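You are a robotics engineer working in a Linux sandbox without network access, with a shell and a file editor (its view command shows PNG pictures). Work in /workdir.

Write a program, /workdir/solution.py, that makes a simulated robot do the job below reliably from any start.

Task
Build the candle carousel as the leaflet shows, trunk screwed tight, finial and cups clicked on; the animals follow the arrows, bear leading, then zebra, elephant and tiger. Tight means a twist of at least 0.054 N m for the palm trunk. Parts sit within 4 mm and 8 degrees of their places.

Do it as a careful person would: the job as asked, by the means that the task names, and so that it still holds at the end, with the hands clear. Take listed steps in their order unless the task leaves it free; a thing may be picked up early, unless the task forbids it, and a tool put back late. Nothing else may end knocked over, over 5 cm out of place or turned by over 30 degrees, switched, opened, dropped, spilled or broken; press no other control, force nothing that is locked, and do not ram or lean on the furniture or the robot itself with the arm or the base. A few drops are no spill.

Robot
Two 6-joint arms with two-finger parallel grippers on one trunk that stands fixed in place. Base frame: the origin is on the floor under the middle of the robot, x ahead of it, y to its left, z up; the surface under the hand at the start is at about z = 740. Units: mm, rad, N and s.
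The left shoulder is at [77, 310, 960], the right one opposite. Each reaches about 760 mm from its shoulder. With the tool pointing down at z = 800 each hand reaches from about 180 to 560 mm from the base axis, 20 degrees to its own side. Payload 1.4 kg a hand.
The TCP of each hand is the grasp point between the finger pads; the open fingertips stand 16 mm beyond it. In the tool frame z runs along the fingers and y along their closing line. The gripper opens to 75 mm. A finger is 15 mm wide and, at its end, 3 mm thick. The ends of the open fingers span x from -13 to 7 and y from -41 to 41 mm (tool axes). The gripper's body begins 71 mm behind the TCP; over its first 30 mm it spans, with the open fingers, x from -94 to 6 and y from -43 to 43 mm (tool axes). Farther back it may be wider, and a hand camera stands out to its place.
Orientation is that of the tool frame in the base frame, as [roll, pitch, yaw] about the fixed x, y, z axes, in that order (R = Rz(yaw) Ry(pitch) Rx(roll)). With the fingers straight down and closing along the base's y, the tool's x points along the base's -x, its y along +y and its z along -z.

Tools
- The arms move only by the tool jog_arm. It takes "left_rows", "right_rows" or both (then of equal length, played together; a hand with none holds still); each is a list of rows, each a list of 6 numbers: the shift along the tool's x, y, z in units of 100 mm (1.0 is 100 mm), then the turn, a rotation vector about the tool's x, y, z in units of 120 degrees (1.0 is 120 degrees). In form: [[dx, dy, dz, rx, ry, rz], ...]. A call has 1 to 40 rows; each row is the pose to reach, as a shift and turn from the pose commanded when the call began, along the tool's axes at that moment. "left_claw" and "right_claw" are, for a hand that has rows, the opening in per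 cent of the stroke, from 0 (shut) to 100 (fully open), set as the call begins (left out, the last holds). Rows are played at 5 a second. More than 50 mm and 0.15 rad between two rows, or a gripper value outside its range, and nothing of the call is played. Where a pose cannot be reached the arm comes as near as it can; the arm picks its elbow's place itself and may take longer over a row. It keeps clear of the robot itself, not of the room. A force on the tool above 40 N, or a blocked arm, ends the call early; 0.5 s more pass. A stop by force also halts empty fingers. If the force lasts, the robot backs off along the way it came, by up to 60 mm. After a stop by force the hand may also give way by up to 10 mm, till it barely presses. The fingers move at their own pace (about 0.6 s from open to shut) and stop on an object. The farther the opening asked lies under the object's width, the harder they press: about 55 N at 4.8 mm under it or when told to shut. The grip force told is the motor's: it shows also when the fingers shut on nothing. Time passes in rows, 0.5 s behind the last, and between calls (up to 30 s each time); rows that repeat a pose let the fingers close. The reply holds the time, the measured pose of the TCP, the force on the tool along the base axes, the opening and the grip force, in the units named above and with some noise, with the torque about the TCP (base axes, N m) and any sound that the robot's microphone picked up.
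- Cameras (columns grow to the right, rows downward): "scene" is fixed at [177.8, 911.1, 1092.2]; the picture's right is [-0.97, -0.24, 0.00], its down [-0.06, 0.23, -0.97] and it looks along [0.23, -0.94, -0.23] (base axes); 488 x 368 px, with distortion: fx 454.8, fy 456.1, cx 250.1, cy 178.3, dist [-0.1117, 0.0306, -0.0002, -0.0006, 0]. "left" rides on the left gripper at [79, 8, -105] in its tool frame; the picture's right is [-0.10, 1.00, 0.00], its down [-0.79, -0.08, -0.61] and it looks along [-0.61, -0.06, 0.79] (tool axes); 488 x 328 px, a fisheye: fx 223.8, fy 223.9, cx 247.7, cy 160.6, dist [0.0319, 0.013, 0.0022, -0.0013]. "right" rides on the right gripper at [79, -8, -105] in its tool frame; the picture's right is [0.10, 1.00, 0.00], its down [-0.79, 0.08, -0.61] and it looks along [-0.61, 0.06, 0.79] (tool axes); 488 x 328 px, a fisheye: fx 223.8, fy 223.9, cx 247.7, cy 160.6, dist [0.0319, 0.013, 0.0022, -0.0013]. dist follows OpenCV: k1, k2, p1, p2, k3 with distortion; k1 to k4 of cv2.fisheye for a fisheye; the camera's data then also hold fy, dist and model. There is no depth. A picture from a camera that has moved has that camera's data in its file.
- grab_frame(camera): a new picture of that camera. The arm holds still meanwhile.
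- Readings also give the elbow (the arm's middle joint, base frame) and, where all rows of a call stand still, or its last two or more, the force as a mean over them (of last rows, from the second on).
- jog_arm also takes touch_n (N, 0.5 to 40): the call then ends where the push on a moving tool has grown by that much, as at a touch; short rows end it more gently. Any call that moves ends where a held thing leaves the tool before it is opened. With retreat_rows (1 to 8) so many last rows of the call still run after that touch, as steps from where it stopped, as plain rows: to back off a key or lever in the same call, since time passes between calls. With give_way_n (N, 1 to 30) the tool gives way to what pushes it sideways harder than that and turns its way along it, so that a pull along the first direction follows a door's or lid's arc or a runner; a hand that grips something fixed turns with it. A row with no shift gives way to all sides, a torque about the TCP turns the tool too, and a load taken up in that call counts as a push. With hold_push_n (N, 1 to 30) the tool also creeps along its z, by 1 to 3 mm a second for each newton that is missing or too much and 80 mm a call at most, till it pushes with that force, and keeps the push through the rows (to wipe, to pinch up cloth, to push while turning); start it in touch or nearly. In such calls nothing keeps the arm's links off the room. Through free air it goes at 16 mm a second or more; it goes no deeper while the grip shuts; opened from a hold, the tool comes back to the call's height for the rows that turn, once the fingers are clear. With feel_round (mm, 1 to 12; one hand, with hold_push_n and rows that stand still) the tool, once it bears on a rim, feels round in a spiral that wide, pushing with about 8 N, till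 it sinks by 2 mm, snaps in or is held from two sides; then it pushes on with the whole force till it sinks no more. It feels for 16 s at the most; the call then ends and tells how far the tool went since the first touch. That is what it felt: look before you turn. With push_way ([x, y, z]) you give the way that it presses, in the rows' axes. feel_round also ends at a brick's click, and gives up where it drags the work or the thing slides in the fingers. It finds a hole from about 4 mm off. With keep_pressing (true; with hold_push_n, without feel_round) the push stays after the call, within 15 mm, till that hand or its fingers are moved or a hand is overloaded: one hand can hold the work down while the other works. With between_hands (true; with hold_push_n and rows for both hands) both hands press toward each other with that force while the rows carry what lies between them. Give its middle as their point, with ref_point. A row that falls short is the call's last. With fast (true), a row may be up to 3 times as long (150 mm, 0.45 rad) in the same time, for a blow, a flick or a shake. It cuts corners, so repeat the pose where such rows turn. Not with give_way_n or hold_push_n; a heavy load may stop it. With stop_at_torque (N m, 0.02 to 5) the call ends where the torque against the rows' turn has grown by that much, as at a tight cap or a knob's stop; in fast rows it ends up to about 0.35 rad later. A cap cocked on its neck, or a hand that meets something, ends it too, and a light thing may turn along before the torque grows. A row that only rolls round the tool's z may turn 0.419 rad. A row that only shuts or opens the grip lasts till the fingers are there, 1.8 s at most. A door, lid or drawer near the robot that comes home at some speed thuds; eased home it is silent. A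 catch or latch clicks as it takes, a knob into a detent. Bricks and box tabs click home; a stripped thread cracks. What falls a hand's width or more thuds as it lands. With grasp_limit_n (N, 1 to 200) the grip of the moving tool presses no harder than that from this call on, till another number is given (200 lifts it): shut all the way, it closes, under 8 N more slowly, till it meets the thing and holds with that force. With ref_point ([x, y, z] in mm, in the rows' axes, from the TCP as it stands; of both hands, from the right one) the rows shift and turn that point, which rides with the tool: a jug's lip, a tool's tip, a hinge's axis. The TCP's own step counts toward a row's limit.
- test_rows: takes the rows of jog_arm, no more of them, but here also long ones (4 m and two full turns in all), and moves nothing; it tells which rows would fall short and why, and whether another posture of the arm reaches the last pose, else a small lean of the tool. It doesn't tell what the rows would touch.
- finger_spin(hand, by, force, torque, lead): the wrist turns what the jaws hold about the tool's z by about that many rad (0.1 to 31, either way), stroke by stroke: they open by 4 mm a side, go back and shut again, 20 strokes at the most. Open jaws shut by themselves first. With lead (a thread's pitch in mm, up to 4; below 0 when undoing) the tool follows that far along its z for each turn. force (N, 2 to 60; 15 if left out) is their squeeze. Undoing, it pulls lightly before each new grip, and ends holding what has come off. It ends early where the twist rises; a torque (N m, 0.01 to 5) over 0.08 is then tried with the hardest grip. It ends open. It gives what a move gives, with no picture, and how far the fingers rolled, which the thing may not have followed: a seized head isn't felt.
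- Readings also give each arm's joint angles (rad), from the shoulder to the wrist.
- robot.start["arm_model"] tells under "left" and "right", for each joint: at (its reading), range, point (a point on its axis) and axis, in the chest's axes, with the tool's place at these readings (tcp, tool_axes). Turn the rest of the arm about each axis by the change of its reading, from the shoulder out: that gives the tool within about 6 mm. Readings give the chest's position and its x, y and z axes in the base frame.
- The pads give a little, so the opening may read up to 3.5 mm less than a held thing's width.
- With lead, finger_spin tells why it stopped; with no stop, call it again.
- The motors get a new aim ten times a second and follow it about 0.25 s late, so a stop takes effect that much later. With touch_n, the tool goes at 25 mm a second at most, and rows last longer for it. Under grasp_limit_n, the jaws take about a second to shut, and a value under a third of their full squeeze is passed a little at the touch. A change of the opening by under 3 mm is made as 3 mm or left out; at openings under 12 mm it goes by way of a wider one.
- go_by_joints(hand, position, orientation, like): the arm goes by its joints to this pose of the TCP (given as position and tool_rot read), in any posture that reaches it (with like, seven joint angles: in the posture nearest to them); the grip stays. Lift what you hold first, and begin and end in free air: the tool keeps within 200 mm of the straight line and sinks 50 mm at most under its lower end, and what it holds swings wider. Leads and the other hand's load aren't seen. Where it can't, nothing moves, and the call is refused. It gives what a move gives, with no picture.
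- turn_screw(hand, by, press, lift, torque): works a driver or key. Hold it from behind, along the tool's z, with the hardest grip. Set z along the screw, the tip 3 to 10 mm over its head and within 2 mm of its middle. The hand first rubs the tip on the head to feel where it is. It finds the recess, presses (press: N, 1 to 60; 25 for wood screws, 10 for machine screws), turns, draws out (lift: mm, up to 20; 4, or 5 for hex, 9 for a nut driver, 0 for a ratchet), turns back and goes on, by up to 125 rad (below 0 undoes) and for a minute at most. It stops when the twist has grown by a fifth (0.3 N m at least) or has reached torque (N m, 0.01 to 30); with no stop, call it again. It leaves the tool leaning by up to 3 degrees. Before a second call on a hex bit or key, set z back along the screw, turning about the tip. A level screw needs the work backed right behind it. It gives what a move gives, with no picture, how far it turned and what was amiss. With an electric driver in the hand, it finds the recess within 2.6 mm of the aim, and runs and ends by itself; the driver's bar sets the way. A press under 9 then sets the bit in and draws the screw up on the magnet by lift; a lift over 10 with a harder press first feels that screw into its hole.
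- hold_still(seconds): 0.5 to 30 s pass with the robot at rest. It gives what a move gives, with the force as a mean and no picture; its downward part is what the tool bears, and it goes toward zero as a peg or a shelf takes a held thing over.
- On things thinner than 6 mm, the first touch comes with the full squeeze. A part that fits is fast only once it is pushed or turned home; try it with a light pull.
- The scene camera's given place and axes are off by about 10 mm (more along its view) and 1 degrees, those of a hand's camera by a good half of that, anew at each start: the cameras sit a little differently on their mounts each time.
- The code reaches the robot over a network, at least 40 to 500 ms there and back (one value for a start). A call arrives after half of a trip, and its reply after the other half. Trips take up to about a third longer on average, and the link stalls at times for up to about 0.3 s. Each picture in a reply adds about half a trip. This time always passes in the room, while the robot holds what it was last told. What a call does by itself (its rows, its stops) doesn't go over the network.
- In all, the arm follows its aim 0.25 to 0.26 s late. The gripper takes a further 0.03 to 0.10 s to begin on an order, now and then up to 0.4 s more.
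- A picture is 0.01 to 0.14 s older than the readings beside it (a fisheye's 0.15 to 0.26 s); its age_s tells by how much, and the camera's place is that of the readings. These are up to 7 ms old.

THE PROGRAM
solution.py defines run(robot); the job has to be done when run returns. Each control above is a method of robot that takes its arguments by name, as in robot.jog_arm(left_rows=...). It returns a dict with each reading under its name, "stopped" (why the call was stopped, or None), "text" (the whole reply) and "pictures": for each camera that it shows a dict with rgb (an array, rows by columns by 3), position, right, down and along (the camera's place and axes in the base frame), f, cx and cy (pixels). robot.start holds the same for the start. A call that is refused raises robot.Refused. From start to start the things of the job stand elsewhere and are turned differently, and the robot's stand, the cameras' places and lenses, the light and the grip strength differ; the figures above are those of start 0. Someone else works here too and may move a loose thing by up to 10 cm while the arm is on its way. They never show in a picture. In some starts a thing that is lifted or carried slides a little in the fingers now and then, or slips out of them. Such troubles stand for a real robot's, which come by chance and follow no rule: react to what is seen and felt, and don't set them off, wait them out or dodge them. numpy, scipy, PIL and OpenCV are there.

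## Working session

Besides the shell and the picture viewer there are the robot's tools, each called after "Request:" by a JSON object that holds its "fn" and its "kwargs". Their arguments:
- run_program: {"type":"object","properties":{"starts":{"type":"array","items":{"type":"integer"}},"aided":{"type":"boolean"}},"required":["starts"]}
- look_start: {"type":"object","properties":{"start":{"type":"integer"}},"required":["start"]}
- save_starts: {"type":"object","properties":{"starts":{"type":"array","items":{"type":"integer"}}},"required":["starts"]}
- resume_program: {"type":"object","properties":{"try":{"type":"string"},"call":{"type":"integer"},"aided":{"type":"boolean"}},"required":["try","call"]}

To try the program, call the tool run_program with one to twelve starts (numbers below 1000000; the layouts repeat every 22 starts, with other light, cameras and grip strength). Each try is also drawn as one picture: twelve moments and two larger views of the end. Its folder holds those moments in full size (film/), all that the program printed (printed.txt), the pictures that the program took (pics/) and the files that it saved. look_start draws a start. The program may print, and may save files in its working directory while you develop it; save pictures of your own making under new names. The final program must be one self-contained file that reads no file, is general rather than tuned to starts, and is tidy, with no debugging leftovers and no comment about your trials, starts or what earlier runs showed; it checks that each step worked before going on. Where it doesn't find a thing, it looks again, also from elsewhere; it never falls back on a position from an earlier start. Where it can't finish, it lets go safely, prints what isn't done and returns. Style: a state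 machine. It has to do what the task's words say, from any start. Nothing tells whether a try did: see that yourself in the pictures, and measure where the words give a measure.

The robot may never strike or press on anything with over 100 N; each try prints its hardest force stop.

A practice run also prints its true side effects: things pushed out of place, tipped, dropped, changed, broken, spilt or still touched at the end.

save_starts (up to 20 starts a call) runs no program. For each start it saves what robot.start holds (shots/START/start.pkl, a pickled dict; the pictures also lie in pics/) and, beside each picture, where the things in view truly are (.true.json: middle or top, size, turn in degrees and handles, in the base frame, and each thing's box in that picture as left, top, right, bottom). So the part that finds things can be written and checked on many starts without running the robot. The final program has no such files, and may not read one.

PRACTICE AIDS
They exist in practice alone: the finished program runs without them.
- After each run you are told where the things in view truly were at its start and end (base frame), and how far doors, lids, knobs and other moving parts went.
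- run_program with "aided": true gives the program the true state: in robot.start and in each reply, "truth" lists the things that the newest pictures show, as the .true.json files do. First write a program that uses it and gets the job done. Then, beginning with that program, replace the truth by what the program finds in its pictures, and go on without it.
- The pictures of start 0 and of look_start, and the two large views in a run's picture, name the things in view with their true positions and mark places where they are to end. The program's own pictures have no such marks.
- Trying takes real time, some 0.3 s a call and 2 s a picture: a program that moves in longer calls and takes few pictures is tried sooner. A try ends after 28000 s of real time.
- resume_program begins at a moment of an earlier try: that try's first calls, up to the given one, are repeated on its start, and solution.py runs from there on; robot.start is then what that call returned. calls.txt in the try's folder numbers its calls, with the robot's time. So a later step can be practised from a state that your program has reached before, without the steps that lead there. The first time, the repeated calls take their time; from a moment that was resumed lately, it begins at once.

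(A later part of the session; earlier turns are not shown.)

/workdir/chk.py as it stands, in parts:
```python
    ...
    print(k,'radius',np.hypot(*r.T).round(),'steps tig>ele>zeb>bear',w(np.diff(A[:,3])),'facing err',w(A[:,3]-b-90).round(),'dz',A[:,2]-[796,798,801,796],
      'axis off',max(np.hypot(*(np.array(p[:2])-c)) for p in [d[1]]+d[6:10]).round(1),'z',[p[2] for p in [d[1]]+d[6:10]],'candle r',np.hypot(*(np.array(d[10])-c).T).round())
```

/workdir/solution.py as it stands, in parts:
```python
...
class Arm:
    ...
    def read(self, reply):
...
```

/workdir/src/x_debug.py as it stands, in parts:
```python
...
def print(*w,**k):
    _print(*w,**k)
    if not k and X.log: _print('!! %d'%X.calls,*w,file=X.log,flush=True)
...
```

```bash
cd /workdir; python3 - <<'E'
import numpy as np,cv2,glob
D={177:[(485,-157),(485,-157,795,-56),(465,-128,796,-146),(456,-179,798,-56),(506,-186,801,34),(514,-135,796,124),(485,-157,889),(485,-157,914),(485,-157,873),(485,-157,942),[(430,-212),(430,-102),(540,-102),(540,-213)]],
178:[(525,-205),(525,-205,795,-63),(493,-222,796,-63),(543,-236,798,28),(556,-187,801,117),(507,-174,796,-153),(525,-205,889),(525,-205,914),(525,-205,873),(525,-205,942),[(580,-150),(580,-260),(470,-261),(470,-150)]],
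179:[(507,-171),(507,-171,795,126),(529,-200,796,36),(535,-148,798,125),(485,-143,801,-144),(480,-194,796,-54),(507,-171,889),(507,-171,914),(507,-171,873),(507,-171,942),[(565,-223),(449,-118),(455,-228),(560,-113)]],
180:[(508,-169),(508,-169,795,119),(491,-138,796,-151),(478,-189,798,-61),(528,-200,801,29),(539,-150,796,119),(508,-169,889),(508,-169,914),(508,-169,873),(508,-169,942),[(571,-216),(462,-232),(445,-124),(554,-106)]],
181:[(495,-140),(495,-140,795,135),(470,-166,796,-45),(521,-164,798,46),(519,-114,801,135),(468,-117,796,-135),(495,-140,889),(495,-140,914),(495,-140,873),(495,-140,942),[(548,-83),(438,-87),(441,-198),(552,-193)]],
182:[(483,-115),(483,-115,795,132),(507,-141,796,43),(508,-89,798,132),(458,-90,801,-138),(459,-141,796,-48),(483,-115,889),(483,-115,914),(483,-115,873),(483,-115,942),[(538,-170),(427,-170),(427,-60),(538,-59)]],
183:[(460,-79),(460,-79,795,133),(485,-105,796,43),(486,-53,798,133),(435,-54,801,-137),(436,-106,796,-47),(461,-79,889),(460,-79,914),(460,-79,873),(460,-79,942),[(517,-131),(402,-26),(407,-137),(512,-21)]],
184:[(433,-115),(433,-115,795,133),(459,-90,796,132),(408,-90,798,-137),(409,-141,801,-47),(459,-140,796,43),(433,-115,889),(433,-115,914),(433,-115,873),(433,-115,942),[(488,-170),(377,-170),(378,-60),(488,-59)]],
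185:[(532,-166),(532,-166,795,131),(506,-190,796,-49),(557,-191,798,41),(558,-141,801,131),(507,-141,796,-139),(532,-166,889),(532,-166,914),(532,-166,873),(532,-166,942),[(588,-221),(587,-110),(477,-111),(477,-221)]],
186:[(433,-115),(433,-115,795,-47),(458,-141,796,43),(458,-89,798,133),(407,-90,801,-137),(409,-141,796,-47),(433,-115,889),(433,-115,914),(433,-115,873),(433,-115,942),[(488,-60),(488,-170),(378,-170),(377,-60)]]}
w=lambda a,p=360:(a+p/2)%p-p/2
for k,d in D.items():
    c=np.array(d[0],float); A=np.array(d[2:6],float); r=A[:,:2]-c; b=np.degrees(np.arctan2(r[:,1],r[:,0]))
    print(k,'radius',np.hypot(*r.T).round(),'order steps',w(np.diff(A[:,3])),'facing',w(A[:,3]-b-90).round(),'vs pocket',w(A[:,3]-d[1][3],90),'dz',A[:,2]-[796,798,801,796],
      'off axis',max(np.hypot(*(np.array(p[:2])-c)) for p in [d[1]]+d[6:10]).round(1),'candle r',np.hypot(*(np.array(d[10])-c).T).round())
ims=[]
for d in sorted(glob.glob('runs/060_start*')):
    im=cv2.imread(sorted(glob.glob(d+'/film/*.png'))[-1]); h,w_=im.shape[:2]
    c=cv2.resize(im[int(h*.15):int(h*.85),int(w_*.2):int(w_*.9)],(340,256),interpolation=cv2.INTER_CUBIC)
    cv2.putText(c,d[-3:],(4,18),0,.6,(0,255,255),2); ims.append(c)
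cv2.imwrite('v/b.png',np.vstack([np.hstack(ims[i:i+5]) for i in (0,5)]))
E
for n in 177 180; do echo $n $(grep hold_still runs/060_start$n/calls.txt | awk '{printf "%s(%ds) ",$1,$2}'); done; cmp solution.py final_v1.py && cmp solution.py runs/060_start186/solution.py && echo "solution.py is the file that was run"
```

```text
177 radius [35. 36. 36. 36.] order steps [90. 90. 90.] facing [-1. -3. -2. -3.] vs pocket [0. 0. 0. 0.] dz [0. 0. 0. 0.] off axis 0.0 candle r [78. 78. 78. 78.]
178 radius [36. 36. 36. 36.] order steps [91. 89. 90.] facing [-1. -2. -3. -3.] vs pocket [0. 1. 0. 0.] dz [0. 0. 0. 0.] off axis 0.0 candle r [78. 78. 78. 78.]
179 radius [36. 36. 36. 35.] order steps [89. 91. 90.] facing [-1. -4. -2. -4.] vs pocket [ 0. -1.  0.  0.] dz [0. 0. 0. 0.] off axis 0.0 candle r [78. 79. 77. 79.]
180 radius [35. 36. 37. 36.] order steps [90. 90. 90.] facing [ 0. -5. -4. -3.] vs pocket [0. 0. 0. 0.] dz [0. 0. 0. 0.] off axis 0.0 candle r [79. 78. 77. 78.]
181 radius [36. 35. 35. 35.] order steps [91. 89. 90.] facing [-1. -1. -2. -5.] vs pocket [0. 1. 0. 0.] dz [0. 0. 0. 0.] off axis 0.0 candle r [78. 78. 79. 78.]
182 radius [35. 36. 35. 35.] order steps [89. 90. 90.] facing [ 0. -4. -3. -5.] vs pocket [1. 0. 0. 0.] dz [0. 0. 0. 0.] off axis 0.0 candle r [78. 78. 78. 78.]
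183 radius [36. 37. 35. 36.] order steps [90. 90. 90.] facing [-1. -2. -2. -5.] vs pocket [0. 0. 0. 0.] dz [0. 0. 0. 0.] off axis 1.0 candle r [77. 79. 79. 78.]
184 radius [36. 35. 35. 36.] order steps [91. 90. 90.] facing [-2. -2. -4. -3.] vs pocket [-1.  0.  0.  0.] dz [0. 0. 0. 0.] off axis 0.0 candle r [78. 78. 78. 78.]
185 radius [35. 35. 36. 35.] order steps [90. 90. 90.] facing [-2. -4. -3. -4.] vs pocket [0. 0. 0. 0.] dz [0. 0. 0. 0.] off axis 0.0 candle r [78. 78. 78. 78.]
186 radius [36. 36. 36. 35.] order steps [90. 90. 90.] facing [-1. -3. -3. -4.] vs pocket [0. 0. 0. 0.] dz [0. 0. 0. 0.] off axis 0.0 candle r [78. 78. 78. 78.]
177 85(136s) 91(147s)
180 81(142s) 146(242s) 379(597s) 653(1067s)
solution.py is the file that was run
```

View /workdir/v/b.png

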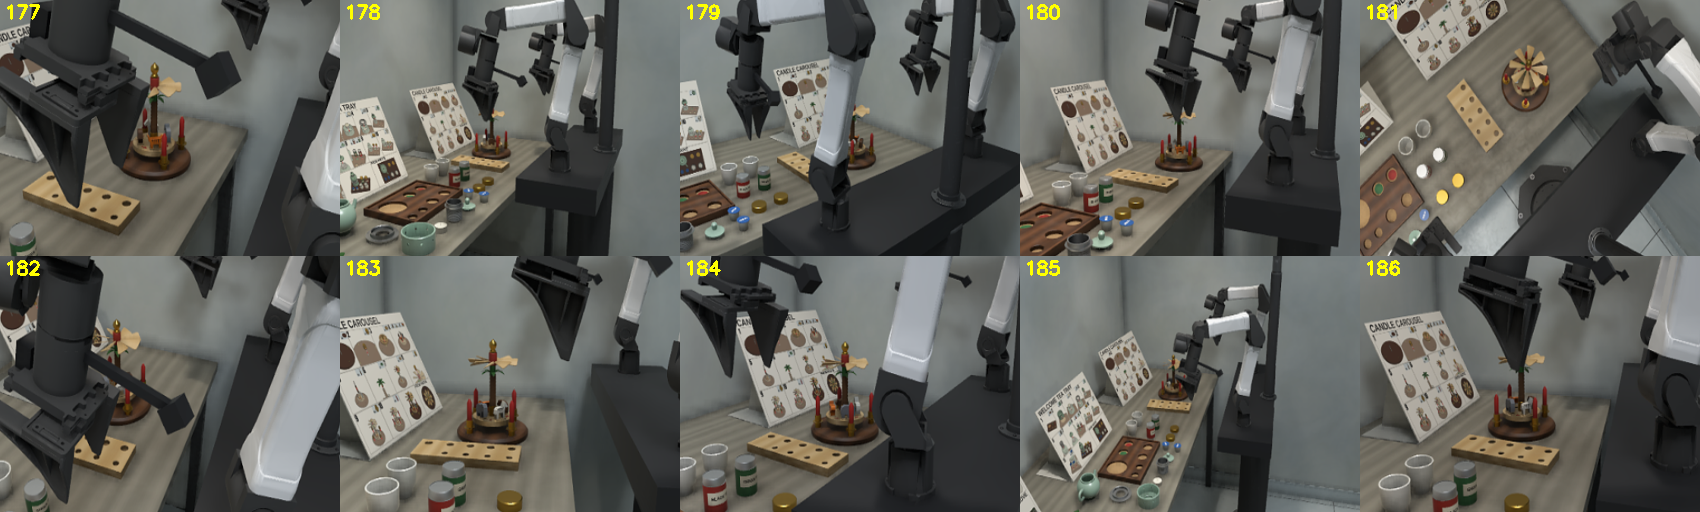

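```bash
cd /workdir && f=$(find . -name final_v1.py | head -1) && echo "$f" && cmp solution.py "$f" && echo identical; python3 -c "import ast;t=ast.parse(open('solution.py').read());print('parses; run defined:',any(isinstance(n,ast.FunctionDef) and n.name=='run' for n in t.body))"; wc -l solution.py; grep -nE "truth|pickle|imwrite|imread|np\.save|np\.load|[^_a-z.]open\(" solution.py || echo "no file access, no truth"
```

```text
./final_v1.py
identical
parses; run defined: True
2775 solution.py
no file access, no truth
```

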